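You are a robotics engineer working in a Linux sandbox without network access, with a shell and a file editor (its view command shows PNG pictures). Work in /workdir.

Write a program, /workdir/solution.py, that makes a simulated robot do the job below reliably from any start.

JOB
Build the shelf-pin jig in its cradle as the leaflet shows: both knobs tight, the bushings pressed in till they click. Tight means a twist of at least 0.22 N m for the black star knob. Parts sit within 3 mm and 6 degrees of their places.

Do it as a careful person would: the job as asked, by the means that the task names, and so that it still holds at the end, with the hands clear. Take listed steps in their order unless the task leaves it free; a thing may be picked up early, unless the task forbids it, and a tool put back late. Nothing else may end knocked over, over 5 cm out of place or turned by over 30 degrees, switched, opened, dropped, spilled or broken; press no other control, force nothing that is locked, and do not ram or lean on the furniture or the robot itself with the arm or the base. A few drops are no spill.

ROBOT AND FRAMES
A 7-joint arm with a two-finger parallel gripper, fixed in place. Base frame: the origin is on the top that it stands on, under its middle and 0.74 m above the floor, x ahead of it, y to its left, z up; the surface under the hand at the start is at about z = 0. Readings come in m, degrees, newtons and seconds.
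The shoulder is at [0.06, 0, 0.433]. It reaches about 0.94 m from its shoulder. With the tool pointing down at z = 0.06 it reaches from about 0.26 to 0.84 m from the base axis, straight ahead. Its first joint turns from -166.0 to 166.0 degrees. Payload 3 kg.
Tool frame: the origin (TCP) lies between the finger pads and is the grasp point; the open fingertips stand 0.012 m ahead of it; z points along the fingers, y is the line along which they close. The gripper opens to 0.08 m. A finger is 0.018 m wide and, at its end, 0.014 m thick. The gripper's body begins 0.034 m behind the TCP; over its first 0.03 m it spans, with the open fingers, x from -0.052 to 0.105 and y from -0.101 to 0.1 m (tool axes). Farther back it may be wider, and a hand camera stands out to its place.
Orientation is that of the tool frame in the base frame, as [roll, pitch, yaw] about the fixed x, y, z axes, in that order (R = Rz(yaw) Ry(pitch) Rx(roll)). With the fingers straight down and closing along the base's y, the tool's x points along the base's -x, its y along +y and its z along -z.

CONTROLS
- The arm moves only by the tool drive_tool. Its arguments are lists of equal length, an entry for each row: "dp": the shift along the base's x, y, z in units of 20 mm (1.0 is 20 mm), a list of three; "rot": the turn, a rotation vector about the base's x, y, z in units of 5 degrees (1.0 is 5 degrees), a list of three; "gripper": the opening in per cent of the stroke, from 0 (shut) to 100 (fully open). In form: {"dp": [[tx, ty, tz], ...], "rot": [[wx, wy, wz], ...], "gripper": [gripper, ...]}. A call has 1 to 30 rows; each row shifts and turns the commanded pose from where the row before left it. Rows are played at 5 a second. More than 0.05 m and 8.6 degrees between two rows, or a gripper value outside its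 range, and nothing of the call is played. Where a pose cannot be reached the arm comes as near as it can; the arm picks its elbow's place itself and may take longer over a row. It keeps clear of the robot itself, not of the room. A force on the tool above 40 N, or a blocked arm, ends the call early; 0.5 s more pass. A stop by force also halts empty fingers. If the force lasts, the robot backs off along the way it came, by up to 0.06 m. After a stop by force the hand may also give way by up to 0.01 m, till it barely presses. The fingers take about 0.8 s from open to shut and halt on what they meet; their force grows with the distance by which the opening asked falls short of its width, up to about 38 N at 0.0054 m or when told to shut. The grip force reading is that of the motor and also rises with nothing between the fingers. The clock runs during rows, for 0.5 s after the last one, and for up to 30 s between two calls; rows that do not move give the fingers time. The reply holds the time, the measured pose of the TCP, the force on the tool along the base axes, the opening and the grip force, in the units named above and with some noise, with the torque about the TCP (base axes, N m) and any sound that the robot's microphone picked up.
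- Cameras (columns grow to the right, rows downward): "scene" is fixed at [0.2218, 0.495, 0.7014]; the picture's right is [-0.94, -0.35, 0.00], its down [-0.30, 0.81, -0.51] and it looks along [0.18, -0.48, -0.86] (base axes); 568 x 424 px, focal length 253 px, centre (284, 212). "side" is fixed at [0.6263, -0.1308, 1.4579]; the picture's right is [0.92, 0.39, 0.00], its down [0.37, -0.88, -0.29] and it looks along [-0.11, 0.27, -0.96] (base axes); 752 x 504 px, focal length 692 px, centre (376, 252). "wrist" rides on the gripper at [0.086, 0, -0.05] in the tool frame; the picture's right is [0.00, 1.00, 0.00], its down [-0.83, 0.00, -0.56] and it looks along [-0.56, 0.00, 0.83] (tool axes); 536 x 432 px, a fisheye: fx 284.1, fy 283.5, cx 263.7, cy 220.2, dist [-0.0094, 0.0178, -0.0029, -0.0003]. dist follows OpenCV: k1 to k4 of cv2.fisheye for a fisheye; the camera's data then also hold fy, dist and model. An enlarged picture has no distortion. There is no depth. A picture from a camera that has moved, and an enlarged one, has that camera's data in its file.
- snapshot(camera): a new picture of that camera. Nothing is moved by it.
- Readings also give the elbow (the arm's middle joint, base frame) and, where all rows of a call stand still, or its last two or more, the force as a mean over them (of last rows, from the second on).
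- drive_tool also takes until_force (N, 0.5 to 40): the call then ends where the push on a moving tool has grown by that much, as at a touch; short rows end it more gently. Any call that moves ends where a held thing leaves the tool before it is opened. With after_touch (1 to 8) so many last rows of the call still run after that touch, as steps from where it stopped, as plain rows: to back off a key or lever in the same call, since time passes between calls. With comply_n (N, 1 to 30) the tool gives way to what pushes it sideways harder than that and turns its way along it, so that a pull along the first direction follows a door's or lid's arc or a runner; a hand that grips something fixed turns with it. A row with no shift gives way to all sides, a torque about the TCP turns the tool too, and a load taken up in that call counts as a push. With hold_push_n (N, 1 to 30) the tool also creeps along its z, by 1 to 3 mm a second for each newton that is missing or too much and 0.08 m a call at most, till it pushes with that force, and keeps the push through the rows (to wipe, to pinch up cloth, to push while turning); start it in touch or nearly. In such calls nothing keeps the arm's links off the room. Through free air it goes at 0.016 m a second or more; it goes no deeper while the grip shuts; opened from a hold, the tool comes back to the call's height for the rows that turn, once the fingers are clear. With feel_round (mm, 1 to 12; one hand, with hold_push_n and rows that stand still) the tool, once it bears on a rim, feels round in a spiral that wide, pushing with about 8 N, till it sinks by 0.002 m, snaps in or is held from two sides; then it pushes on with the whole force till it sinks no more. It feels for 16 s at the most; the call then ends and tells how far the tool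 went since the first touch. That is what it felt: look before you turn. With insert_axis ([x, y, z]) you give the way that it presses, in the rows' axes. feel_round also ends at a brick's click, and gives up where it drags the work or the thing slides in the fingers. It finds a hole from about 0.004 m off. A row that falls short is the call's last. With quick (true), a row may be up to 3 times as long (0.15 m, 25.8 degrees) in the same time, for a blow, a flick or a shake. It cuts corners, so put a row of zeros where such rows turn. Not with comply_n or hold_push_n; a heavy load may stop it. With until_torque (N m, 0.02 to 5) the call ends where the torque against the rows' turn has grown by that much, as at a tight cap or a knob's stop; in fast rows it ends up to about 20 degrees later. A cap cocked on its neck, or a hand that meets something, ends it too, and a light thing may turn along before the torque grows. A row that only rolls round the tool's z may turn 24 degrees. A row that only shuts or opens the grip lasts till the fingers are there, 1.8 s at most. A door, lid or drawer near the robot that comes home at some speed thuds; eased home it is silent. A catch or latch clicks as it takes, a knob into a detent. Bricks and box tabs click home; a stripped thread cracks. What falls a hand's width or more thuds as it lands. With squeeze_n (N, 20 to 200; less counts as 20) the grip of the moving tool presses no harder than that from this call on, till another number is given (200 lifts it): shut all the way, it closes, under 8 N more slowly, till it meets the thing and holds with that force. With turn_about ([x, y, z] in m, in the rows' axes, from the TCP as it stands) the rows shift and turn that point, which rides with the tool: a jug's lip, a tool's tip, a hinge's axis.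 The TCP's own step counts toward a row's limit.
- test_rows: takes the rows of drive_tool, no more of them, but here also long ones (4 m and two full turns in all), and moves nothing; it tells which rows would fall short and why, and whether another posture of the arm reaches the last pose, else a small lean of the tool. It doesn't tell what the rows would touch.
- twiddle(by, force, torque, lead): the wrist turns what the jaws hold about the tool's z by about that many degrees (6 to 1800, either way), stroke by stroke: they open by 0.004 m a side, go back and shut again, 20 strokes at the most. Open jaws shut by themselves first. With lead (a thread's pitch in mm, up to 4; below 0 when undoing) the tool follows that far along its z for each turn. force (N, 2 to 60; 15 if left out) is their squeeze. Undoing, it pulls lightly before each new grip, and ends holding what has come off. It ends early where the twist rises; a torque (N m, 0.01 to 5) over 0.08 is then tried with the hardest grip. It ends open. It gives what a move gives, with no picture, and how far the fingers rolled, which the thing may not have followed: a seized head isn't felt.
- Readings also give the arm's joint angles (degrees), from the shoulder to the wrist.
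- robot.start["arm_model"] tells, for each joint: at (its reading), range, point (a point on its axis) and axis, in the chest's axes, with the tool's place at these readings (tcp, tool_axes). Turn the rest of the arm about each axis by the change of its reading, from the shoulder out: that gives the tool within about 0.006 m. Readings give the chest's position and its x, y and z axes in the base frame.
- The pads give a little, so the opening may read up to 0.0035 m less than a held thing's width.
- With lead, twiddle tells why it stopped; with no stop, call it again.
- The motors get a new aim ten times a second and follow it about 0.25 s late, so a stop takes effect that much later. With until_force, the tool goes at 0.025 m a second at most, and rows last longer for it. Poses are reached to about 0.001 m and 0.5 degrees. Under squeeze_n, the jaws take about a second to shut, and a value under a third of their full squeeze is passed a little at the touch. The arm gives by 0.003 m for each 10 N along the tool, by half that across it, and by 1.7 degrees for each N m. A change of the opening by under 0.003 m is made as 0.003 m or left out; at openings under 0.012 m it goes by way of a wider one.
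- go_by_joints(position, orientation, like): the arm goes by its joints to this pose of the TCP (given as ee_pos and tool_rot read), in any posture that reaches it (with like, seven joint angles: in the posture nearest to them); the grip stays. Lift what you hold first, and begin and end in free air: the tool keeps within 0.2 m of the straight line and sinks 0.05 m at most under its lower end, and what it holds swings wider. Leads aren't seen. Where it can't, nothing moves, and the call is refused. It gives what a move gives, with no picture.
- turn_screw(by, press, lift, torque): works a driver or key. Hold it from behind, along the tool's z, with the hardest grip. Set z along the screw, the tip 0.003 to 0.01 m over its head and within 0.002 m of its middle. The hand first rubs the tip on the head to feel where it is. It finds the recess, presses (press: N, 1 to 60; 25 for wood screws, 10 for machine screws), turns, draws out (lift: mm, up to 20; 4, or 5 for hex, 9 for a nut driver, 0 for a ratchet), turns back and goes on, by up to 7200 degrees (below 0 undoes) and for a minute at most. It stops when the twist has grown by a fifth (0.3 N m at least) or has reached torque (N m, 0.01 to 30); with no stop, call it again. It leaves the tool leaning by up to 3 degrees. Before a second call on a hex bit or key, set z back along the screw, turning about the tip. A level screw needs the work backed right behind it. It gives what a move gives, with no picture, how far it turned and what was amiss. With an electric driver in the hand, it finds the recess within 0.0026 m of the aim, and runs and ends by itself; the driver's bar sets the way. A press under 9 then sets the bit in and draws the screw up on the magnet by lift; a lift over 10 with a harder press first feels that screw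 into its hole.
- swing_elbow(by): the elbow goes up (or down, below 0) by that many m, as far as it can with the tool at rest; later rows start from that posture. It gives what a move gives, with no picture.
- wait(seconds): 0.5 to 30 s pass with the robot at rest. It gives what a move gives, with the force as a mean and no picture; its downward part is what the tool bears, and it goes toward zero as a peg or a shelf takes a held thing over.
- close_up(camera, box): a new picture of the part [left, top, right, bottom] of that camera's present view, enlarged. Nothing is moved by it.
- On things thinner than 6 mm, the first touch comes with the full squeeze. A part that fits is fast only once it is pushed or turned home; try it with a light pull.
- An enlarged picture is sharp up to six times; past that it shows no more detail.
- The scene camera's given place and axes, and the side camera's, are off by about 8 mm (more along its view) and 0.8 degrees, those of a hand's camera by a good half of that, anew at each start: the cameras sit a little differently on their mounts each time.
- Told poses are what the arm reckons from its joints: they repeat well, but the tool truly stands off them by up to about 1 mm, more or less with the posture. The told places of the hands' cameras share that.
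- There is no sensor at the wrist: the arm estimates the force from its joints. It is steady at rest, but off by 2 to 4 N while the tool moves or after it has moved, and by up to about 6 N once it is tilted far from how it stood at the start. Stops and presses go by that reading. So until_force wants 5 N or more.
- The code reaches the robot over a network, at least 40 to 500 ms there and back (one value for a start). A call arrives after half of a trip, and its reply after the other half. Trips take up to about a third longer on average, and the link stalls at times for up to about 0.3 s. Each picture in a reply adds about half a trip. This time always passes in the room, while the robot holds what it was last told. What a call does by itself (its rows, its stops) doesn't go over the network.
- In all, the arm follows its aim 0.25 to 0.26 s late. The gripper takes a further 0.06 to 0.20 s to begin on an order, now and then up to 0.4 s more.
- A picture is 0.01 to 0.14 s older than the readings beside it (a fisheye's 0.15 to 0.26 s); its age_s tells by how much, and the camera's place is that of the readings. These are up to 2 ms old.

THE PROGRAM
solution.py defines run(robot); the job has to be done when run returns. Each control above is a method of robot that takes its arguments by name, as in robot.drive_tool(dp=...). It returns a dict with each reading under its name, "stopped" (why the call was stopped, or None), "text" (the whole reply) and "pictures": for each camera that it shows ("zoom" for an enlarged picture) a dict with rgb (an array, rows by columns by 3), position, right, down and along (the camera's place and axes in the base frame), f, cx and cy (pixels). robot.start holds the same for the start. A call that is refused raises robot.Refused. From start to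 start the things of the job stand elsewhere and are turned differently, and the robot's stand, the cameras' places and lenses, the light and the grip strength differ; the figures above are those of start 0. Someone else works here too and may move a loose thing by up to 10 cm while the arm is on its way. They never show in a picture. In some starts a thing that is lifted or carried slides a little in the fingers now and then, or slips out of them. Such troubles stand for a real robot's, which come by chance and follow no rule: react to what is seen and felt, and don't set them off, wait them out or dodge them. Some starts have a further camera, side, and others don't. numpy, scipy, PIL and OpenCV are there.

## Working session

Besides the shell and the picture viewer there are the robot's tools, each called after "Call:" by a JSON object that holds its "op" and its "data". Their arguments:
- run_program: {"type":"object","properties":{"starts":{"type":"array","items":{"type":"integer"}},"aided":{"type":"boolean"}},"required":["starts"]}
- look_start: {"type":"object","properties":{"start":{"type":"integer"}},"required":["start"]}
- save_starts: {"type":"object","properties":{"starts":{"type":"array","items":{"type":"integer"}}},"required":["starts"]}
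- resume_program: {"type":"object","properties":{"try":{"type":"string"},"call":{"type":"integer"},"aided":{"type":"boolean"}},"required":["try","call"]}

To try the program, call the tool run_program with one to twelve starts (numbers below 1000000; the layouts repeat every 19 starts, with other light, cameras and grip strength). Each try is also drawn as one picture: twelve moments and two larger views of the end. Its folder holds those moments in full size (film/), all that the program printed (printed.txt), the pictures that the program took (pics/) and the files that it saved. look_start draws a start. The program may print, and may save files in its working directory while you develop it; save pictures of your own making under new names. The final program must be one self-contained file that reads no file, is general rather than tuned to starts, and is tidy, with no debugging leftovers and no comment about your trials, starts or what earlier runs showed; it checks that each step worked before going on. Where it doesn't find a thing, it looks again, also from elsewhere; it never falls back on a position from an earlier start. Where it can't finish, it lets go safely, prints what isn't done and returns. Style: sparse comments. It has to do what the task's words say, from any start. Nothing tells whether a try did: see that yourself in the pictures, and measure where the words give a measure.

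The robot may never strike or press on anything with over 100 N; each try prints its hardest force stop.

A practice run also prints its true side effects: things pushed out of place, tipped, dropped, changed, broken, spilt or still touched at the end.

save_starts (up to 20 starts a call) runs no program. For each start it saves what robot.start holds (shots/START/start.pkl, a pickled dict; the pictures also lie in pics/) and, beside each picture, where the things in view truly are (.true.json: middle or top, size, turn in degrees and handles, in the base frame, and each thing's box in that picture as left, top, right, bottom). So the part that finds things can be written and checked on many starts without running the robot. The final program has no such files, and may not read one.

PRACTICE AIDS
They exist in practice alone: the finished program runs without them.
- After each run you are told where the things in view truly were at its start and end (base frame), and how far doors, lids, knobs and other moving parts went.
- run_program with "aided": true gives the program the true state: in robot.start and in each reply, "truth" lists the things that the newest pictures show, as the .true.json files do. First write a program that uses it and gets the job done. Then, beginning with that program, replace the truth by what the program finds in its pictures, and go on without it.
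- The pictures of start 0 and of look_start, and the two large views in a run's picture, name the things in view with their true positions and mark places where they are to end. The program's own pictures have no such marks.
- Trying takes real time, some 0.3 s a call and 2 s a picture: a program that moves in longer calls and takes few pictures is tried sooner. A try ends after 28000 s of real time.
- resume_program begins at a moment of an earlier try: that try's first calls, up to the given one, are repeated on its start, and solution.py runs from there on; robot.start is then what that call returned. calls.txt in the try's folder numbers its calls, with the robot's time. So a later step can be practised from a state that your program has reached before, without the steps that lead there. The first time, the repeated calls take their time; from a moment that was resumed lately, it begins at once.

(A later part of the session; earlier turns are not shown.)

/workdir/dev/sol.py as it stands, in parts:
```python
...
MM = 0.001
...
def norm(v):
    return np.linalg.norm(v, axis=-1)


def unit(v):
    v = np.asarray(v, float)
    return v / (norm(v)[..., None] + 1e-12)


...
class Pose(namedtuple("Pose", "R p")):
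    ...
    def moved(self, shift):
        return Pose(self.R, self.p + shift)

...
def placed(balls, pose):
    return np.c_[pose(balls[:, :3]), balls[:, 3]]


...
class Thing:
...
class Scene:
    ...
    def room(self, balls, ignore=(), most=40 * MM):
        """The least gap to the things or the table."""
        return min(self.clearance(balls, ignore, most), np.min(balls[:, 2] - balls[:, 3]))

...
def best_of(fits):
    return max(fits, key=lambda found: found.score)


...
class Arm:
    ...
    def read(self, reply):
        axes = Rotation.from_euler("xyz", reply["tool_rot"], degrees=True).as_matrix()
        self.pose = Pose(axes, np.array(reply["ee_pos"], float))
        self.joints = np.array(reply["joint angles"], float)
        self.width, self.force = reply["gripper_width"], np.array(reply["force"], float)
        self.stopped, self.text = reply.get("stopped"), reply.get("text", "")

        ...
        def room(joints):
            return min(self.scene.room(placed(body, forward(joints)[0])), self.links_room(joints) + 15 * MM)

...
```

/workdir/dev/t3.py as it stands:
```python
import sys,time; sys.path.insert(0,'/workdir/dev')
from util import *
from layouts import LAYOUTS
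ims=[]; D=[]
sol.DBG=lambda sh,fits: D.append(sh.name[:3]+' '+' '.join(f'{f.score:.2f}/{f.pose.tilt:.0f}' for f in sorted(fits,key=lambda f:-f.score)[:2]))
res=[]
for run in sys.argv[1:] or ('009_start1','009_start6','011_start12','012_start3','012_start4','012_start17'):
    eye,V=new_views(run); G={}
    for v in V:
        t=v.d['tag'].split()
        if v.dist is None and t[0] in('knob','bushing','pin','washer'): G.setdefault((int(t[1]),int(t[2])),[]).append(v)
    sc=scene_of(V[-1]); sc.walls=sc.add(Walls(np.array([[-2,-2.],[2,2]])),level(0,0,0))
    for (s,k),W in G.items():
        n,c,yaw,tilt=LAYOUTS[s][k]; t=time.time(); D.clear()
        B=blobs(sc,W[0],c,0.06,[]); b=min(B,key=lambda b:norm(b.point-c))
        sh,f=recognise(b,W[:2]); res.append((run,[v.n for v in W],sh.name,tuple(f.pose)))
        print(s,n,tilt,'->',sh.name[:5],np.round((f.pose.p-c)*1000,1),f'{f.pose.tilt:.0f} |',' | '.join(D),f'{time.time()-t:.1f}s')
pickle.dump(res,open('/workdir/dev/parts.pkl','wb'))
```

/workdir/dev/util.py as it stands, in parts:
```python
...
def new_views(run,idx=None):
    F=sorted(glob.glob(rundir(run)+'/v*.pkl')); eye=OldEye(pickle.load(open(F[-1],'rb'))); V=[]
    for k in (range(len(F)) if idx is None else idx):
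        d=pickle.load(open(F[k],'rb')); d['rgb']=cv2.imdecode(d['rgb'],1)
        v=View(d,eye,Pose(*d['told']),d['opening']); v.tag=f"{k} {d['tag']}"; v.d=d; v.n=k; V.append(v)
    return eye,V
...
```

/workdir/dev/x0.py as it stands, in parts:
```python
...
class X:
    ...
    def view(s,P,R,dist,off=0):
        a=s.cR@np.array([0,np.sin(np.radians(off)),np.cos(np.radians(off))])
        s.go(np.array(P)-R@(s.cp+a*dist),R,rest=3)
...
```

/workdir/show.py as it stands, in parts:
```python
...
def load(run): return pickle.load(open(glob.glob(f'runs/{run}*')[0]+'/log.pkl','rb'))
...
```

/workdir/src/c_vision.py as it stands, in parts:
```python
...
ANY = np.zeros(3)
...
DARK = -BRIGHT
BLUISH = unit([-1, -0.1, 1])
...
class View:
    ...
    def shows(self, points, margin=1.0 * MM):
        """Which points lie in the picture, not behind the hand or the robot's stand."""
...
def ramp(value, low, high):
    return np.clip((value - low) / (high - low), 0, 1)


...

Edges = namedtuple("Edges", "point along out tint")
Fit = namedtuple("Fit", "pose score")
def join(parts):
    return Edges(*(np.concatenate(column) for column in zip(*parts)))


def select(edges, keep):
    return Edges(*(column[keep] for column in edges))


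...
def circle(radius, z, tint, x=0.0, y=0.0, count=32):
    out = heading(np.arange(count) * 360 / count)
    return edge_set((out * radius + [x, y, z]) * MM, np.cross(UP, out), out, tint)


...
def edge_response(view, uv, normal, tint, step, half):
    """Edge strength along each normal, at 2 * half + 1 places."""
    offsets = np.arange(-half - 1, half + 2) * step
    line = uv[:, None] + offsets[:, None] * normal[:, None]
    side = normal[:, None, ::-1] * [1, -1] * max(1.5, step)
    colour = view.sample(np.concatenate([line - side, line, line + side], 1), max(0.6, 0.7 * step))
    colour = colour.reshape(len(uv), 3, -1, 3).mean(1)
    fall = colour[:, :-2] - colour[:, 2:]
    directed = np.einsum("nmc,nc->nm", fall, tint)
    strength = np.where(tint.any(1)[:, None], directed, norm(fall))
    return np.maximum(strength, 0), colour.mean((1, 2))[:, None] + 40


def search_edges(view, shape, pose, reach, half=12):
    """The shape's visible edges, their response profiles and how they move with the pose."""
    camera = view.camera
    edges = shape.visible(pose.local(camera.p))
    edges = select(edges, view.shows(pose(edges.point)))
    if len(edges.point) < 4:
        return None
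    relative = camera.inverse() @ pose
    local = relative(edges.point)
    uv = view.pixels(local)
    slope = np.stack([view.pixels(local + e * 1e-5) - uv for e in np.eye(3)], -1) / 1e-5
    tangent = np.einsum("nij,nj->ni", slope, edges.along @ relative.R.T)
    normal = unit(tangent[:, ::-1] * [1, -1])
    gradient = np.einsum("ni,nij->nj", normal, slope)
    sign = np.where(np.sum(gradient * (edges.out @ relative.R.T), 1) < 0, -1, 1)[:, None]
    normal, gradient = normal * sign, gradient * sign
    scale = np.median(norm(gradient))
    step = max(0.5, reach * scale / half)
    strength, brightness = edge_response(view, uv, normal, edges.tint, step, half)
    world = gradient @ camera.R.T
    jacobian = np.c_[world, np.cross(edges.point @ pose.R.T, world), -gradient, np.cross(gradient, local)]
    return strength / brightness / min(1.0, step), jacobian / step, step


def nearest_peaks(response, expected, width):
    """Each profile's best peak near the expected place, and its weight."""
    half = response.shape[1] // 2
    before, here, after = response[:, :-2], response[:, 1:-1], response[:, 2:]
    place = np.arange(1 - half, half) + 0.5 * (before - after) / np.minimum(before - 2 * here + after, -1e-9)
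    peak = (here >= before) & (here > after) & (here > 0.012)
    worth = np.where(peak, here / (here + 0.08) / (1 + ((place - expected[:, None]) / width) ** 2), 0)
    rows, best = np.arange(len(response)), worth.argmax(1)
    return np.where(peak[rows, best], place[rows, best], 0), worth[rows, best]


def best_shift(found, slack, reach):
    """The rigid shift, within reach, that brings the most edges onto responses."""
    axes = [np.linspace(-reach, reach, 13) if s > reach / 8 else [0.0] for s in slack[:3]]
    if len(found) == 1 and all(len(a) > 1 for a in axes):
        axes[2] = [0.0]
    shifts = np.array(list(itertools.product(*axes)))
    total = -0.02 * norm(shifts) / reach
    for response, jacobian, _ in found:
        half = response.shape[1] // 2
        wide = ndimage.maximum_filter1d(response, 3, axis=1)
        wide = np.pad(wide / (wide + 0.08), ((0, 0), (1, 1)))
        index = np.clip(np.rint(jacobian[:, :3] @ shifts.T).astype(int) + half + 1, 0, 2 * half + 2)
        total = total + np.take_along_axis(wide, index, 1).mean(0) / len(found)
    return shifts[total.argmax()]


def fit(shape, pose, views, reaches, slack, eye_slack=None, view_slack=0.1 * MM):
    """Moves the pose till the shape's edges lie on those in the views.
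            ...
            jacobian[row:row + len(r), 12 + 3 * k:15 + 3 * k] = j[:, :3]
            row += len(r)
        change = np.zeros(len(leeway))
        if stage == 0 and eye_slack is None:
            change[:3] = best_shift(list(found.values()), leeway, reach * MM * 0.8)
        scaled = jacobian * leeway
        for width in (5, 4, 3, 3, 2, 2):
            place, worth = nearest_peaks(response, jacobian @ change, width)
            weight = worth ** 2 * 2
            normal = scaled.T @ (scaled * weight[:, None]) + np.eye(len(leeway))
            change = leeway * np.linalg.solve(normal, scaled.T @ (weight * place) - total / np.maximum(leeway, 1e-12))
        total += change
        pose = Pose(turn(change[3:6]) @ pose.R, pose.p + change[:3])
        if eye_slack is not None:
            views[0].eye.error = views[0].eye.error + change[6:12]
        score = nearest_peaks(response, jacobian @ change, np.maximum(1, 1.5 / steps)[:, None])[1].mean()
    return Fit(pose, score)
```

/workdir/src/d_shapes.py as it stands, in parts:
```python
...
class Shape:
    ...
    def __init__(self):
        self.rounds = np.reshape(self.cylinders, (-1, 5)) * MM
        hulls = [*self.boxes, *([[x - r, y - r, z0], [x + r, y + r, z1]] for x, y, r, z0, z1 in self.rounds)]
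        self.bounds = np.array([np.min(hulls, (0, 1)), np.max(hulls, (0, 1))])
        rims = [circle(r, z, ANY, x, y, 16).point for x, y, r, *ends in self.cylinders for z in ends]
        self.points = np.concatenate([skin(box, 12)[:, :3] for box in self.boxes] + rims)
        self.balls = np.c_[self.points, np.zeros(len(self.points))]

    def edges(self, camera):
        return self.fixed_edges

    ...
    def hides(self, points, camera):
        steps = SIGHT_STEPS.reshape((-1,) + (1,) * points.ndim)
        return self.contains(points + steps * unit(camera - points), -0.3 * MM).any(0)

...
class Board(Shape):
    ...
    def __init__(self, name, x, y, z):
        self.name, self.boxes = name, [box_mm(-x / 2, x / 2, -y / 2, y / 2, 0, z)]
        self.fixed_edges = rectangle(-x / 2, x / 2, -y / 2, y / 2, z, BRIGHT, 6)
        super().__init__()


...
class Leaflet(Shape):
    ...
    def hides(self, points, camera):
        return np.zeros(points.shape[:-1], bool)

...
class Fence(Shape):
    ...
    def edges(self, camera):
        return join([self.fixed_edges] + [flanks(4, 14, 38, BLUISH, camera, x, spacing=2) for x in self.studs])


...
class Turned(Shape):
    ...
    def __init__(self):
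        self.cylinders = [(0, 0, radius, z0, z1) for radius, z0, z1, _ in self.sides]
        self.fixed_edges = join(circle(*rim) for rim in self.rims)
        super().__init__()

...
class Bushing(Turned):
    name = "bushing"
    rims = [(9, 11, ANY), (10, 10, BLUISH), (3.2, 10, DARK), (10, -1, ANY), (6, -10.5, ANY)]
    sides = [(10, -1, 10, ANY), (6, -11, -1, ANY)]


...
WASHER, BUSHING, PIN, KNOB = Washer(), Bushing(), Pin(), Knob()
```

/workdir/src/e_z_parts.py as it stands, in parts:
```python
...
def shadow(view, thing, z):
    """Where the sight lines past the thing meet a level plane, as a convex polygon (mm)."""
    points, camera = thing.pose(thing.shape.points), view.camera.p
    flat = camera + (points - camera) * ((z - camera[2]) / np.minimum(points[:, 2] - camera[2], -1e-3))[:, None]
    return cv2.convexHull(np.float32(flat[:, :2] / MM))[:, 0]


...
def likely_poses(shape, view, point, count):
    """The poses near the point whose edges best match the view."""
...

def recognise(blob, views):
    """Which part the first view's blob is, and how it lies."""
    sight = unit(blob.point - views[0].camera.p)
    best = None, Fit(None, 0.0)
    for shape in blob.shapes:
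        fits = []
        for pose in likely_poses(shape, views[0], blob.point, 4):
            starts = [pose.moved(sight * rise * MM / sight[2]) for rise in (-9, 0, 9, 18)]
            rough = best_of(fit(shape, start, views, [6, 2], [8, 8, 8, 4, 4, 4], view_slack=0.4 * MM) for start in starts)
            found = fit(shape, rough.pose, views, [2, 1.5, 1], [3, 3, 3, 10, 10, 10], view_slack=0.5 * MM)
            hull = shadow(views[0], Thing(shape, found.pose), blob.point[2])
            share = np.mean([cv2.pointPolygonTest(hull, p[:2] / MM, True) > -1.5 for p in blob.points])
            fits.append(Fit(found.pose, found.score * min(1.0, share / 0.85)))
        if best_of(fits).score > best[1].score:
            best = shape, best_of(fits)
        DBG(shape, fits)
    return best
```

View /workdir/m1.png

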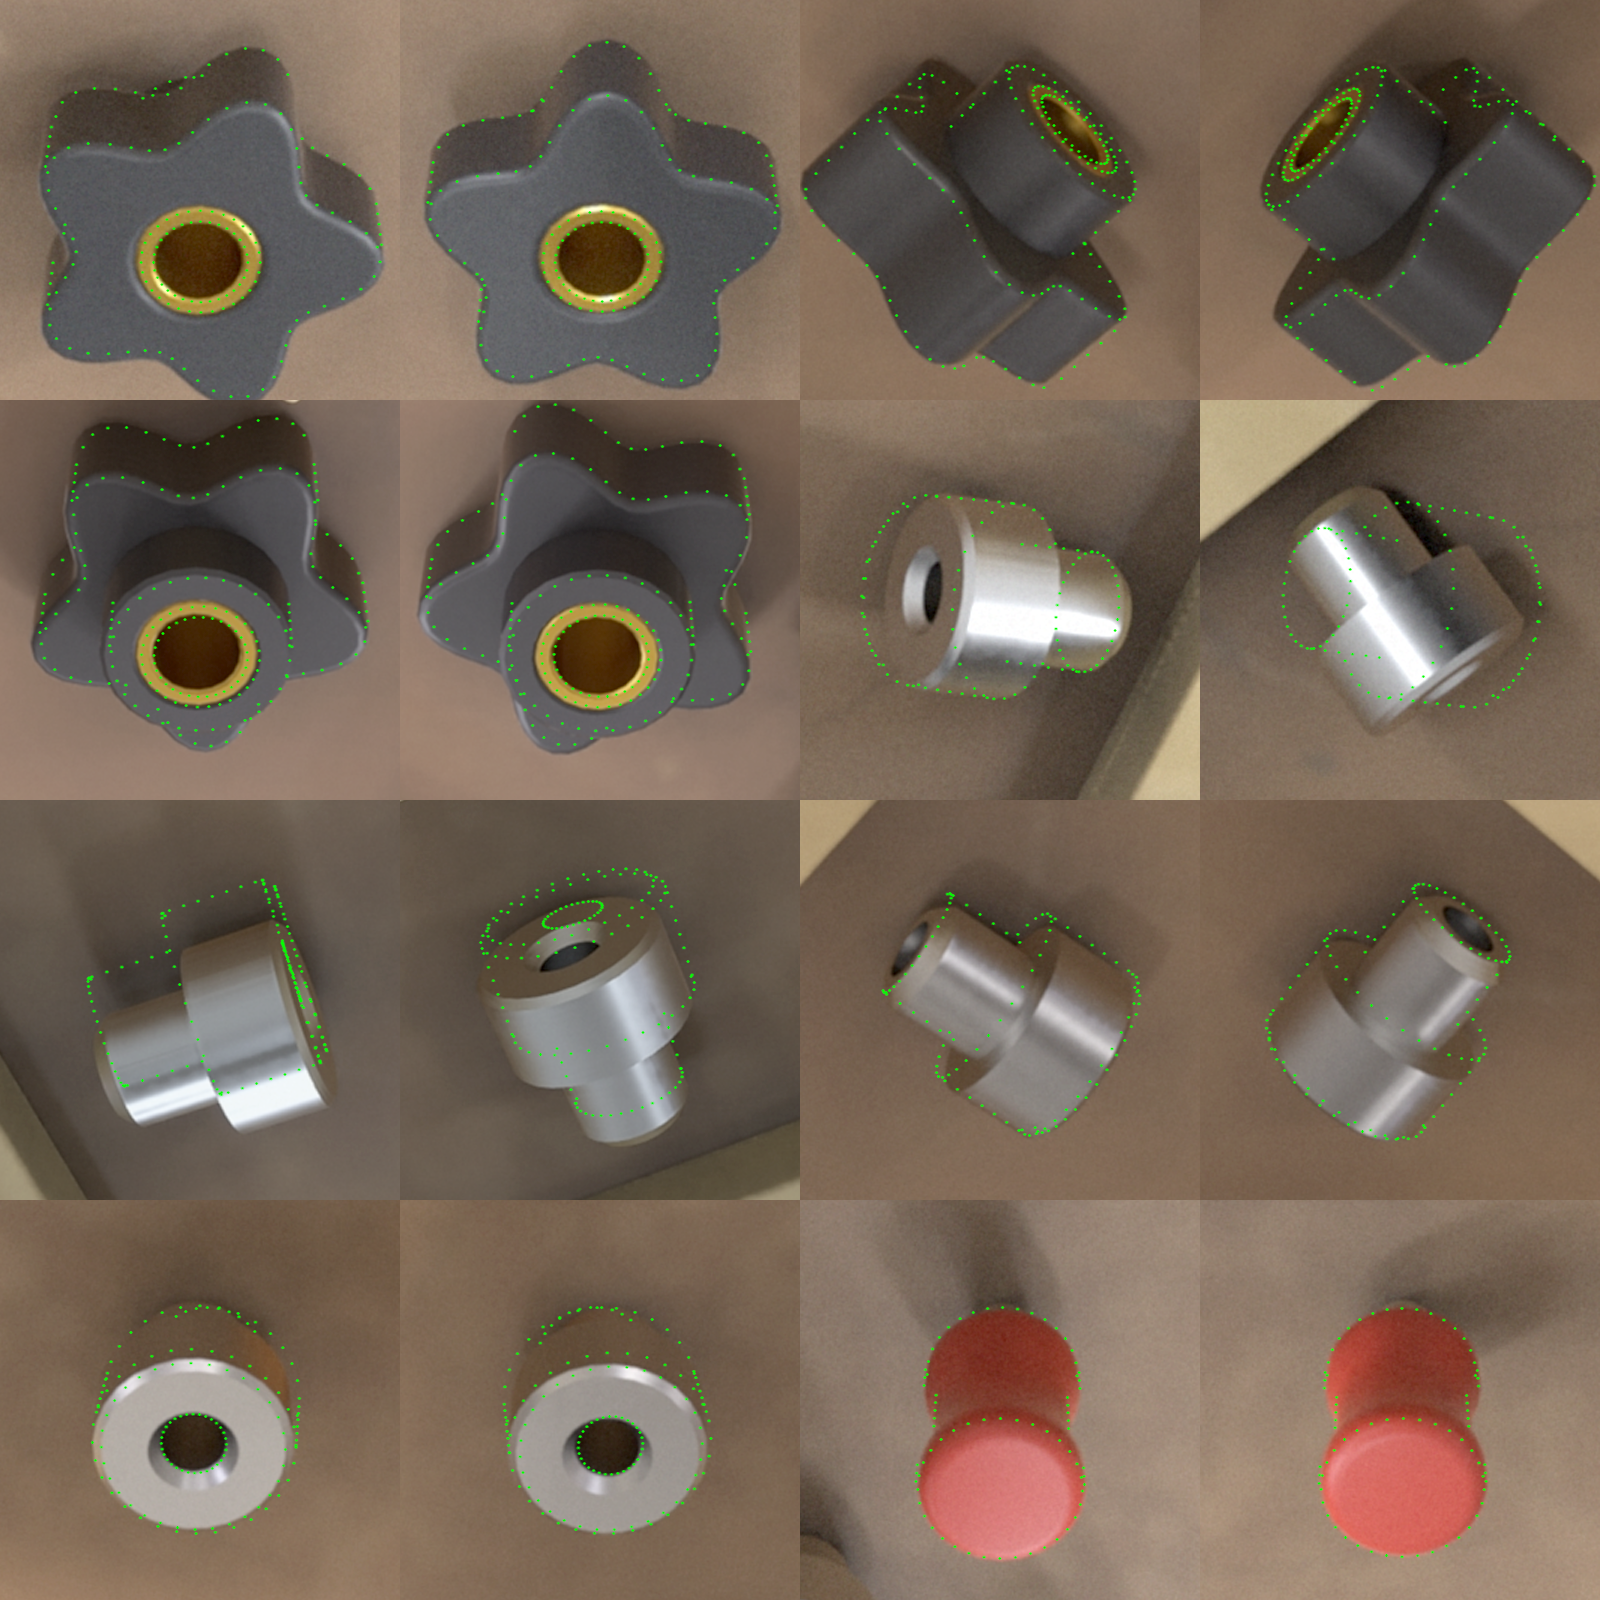

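```bash
cd /workdir && python3 - <<'E'
s=open('src/d_shapes.py').read()
s=s.replace('''    rims = [(9, 11, ANY), (10, 10, BLUISH), (3.2, 10, DARK), (10, -1, ANY), (6, -10.5, ANY)]
    sides = [(10, -1, 10, ANY), (6, -11, -1, ANY)]
''','''    rims = [(9, 11, ANY), (9.9, 10, ANY), (4.5, 11, ANY), (3.2, 9.7, DARK), (9.9, 0, ANY), (6, 0, ANY), (6, -9.5, ANY),
            (4.6, -11, ANY), (3.2, -11, ANY)]
    sides = [(9.9, 0, 10, ANY), (6, -9.5, 0, ANY)]
    cylinders = [(0, 0, 10, 0, 10), (0, 0, 9, 9, 11), (0, 0, 6, -9.5, 1), (0, 0, 4.6, -11, -9)]

    def contains(self, points, margin=0.0):
        countersink = norm(points[..., :2]) < points[..., 2] - 6.5 * MM
        return super().contains(points, margin) & ~countersink
''')
s=s.replace("self.cylinders = [(0, 0, radius","self.cylinders = self.cylinders or [(0, 0, radius")
open('src/d_shapes.py','w').write(s)
s=open('src/c_vision.py').read()
s=s.replace('''    side = normal[:, None, ::-1] * [1, -1] * max(1.5, step)
''','''    apart = max(2.0, 1.5 * step)
    side = normal[:, None, ::-1] * [1, -1] * apart
''')
s=s.replace('''    colour = colour.reshape(len(uv), 3, -1, 3).mean(1)
    fall''','''    lines = colour.reshape(len(uv), 3, -1, 3)
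    colour, askew = lines.mean(1), norm(lines[:, 0, 1:-1] - lines[:, 2, 1:-1]) * step / apart
    fall''')
s=s.replace('''    return np.maximum(strength, 0), colour.mean((1, 2))[:, None] + 40
''','''    strength = np.maximum(strength - 1.5 * askew, 0)
    return strength / (colour.mean(2)[:, 1:-1] + 40) / min(1.0, step)
''')
s=s.replace("    strength, brightness = edge_response(view, uv, normal, edges.tint, step, half)\n","")
s=s.replace("    return strength / brightness / min(1.0, step), jacobian / step, step\n","    return edge_response(view, uv, normal, edges.tint, step, half), jacobian / step, step / view.f[0]\n")
s=s.replace("here / (here + 0.08)","here / (here + FAINT)").replace("wide / (wide + 0.08)","wide / (wide + FAINT)").replace("(here > 0.012)","(here > FAINT / 6)")
s=s.replace('Edges = namedtuple','FAINT = 0.04\nEdges = namedtuple')
s=s.replace("weight = worth ** 2 * 2","weight = worth ** 2 / (0.5 + (0.002 / steps) ** 2)")
s=s.replace("np.maximum(1, 1.5 / steps)[:, None])","np.maximum(2, 0.002 / steps)[:, None])")
s=s.replace("(colour.mean(2)[:, 1:-1] + 40)","(colour.mean((1, 2))[:, None] + 40)")
open('src/c_vision.py','w').write(s)
s=open('src/e_z_parts.py').read()
a=s.index("def recognise")
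s=s[:a]+'''def recognise(scene, blob, views):
    """Which part the first view's blob is, and how it lies."""
    camera, best = views[0].camera.p, (None, Fit(None, 0.0))
    for shape in blob.shapes:
        fits = []
        for pose in likely_poses(shape, views[0], blob.point, 6):
            rise = (pose.p - camera) / (pose.p - camera)[2] * MM
            pose = pose.moved(rise * 60)
            while scene.room(placed(shape.balls, pose)) > 0.5 * MM:
                pose = pose.moved(-rise)
            rough = best_of(fit(shape, pose.moved(rise * height), views, [4, 2], [5, 5, 4, 5, 5, 5], view_slack=0.4 * MM)
                            for height in (0, 8, -8) if height >= 0 or pose.p[2] > 20 * MM)
            found = fit(shape, rough.pose, views, [2, 1.5, 1], [3, 3, 3, 10, 10, 10], view_slack=0.4 * MM)
            hull = shadow(views[0], Thing(shape, found.pose), blob.point[2])
            share = np.mean([cv2.pointPolygonTest(hull, p[:2] / MM, True) > -1.5 for p in blob.points])
            sunk = -scene.room(placed(shape.balls, found.pose)) / MM
            fits.append(Fit(found.pose, found.score * min(1.0, share / 0.9) * (1 - 0.4 * ramp(sunk, 2.5, 6))))
        DBG(shape, fits)
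        if best_of(fits).score > best[1].score:
            best = shape, best_of(fits)
    return best


'''
open('src/e_z_parts.py','w').write(s)
s=open('dev/t3.py').read()
s=s.replace("recognise(b,","recognise(sc,b,").replace("        print(s,n,tilt","        if norm(f.pose.p-c)>0.0022 or abs(f.pose.tilt-tilt)>4 or n not in sh.name or n=='bushing': print(s,n,tilt")
open('dev/t3.py','w').write(s)
E
python3 dev/t3.py
cat > dev/t4.py <<'E'
# tune the rims of a turned shape on fitted instances
import sys; sys.path.insert(0,'/workdir/dev')
from util import *
def tune(sh,data,fixz=(0,),rounds=4):
    rims=[list(r) for r in sh.rims]
    for it in range(rounds):
        data=[(fit(sh,p,V,[1.5,1,.7],[3,3,3,5,5,5],view_slack=0.3*MM).pose,V) for p,V in data]
        A=[[] for _ in rims]
        for p,V in data:
            for v in V:
                ax=unit(p.p-v.camera.p); q=fit(sh,p,[v],[.7],[.5,.5,.5,0,0,0]).pose; d=q.p-p.p; q=p.moved(d-ax*(d@ax))
                for k,(r,z,t) in enumerate(rims):
                    class S:
                        def visible(s,c):
                            e=circle(r,z,t,count=64); s.e=select(e,~sh.hides(e.point,c)); s.e=select(s.e,v.shows(q(s.e.point))); return s.e
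                    o=S(); res=search_edges(v,o,q,0.7*MM)
                    if res is None: continue
                    place,w=nearest_peaks(res[0],np.zeros(len(res[0])),6); J=res[1][:,:3]*MM; n=norm(J)
                    A[k].append(np.c_[np.sum(J*(o.e.out@q.R.T),1)/n,J@q.axis/n,place/n,w])
        out=[]
        for k,a in enumerate(A):
            if not a: continue
            a=np.concatenate(a); x=np.zeros(2)
            for _ in range(8):
                w=a[:,3]**2/(1+((a[:,2]-a[:,:2]@x)/.12)**2)**2; x=np.linalg.solve(a[:,:2].T@(a[:,:2]*w[:,None])+.5*np.eye(2),a[:,:2].T@(w*a[:,2]))
            rims[k][0]+=x[0]; rims[k][1]+=x[1]; out.append(f"({rims[k][0]:.2f},{rims[k][1]:.2f}|w{a[:,3].mean():.2f} n{len(a)})")
        sh.rims=rims; sh.__init__()
    print(sh.name,' '.join(out)); print('   ',[f"{p.p[2]*1000:.1f}/{p.tilt:.1f}" for p,V in data])
if __name__=='__main__':
    R=pickle.load(open('dev/parts.pkl','rb'))
    for sh in (BUSHING,KNOB,WASHER,PIN): tune(sh,[(Pose(*p),new_views(run,idx)[1]) for run,idx,n,p in R if n==sh.name])
E
python3 dev/t4.py
```

```text
1 knob 0 -> knob [-2.  -0.4 -0.9] 0 | kno 0.63/0 0.62/2 | bus 0.31/140 0.28/174 1.2s
1 bushing 69 -> bushi [-0.9 -1.8 -2.2] 74 | bus 0.51/74 0.36/108 | was 0.25/35 0.23/76 | kno 0.22/94 0.20/43 1.5s
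1 bushing 2 -> bushi [-1.2 -0.2 -0.8] 3 | bus 0.72/3 0.70/2 | was 0.40/33 0.35/16 | kno 0.18/91 0.18/30 1.6s
1 bushing 69 -> bushi [-1.5 -0.2 -1. ] 69 | bus 0.63/69 0.36/52 | was 0.27/46 0.26/34 | kno 0.20/91 0.20/59 1.6s
6 bushing 0 -> bushi [-0.4 -0.5 -1. ] 0 | bus 0.76/0 0.76/1 | was 0.36/38 0.36/35 | kno 0.16/25 0.15/22 1.4s
6 bushing 90 -> bushi [-0.6  0.3 -1.1] 90 | bus 0.58/90 0.36/87 | was 0.21/55 0.18/28 | kno 0.19/16 0.17/45 1.7s
12 bushing 0 -> bushi [-0.4 -0.4 -0.3] 2 | bus 0.70/2 0.61/5 | was 0.38/35 0.35/40 | kno 0.19/31 0.18/28 1.6s
12 bushing 90 -> bushi [-0.4 -0.3 -0.6] 92 | bus 0.57/92 0.51/94 | was 0.23/103 0.20/46 | kno 0.21/87 0.18/24 1.6s
3 bushing 0 -> bushi [-1.1 -0.4 -0.9] 0 | bus 0.75/0 0.75/1 | was 0.37/39 0.36/27 | kno 0.24/46 0.23/31 1.4s
4 bushing 0 -> bushi [-0.1  0.  -1.2] 0 | bus 0.78/0 0.78/0 | was 0.35/23 0.34/42 | kno 0.19/64 0.18/35 1.6s
4 bushing 2 -> bushi [ 0.7  0.1 -0.7] 3 | bus 0.78/3 0.78/3 | was 0.37/15 0.33/21 | kno 0.18/100 0.14/79 1.7s
17 bushing 0 -> bushi [-0.2 -0.  -0.8] 1 | bus 0.75/1 0.73/1 | was 0.43/37 0.34/43 | kno 0.25/24 0.23/34 1.5s
bushing (8.99,10.93|w0.74 n1607) (9.83,10.09|w0.75 n1521) (4.45,10.96|w0.80 n1472) (3.20,9.36|w0.86 n1086) (9.72,0.49|w0.61 n905) (6.05,0.12|w0.32 n154) (5.91,-9.30|w0.62 n810) (4.42,-11.03|w0.61 n499) (3.19,-10.99|w0.72 n281)
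    ['8.3/73.6', '10.8/2.6', '8.4/69.1', '10.6/0.2', '10.1/90.1', '11.0/0.2', '10.2/90.2', '10.6/0.3', '10.4/0.1', '10.7/2.5', '10.8/0.2']
knob (5.85,11.91|w0.66 n1344) (4.52,11.86|w0.66 n1344) (5.90,-10.79|w0.83 n640) (4.56,-10.94|w0.72 n640) (8.75,-10.90|w0.43 n1034)
    ['10.0/0.8', '9.6/0.4', '22.2/0.9', '10.7/0.8', '13.7/52.6', '16.3/89.9', '22.5/0.4', '25.1/39.7', '10.9/179.6', '13.6/54.3', '11.3/179.5', '17.3/87.5']
washer (11.02,2.48|w0.88 n768) (11.03,-2.97|w0.15 n420) (5.02,3.13|w0.93 n768)
    ['28.5/0.9', '29.4/0.5', '29.5/0.1', '29.4/0.5', '29.3/0.8', '29.5/0.7']
index pin (7.92,16.74|w0.65 n768) (7.95,-4.99|w0.81 n424)
    ['18.0/0.2', '18.0/0.1', '17.5/0.2', '17.2/0.1', '17.6/0.0', '17.4/0.1']
```

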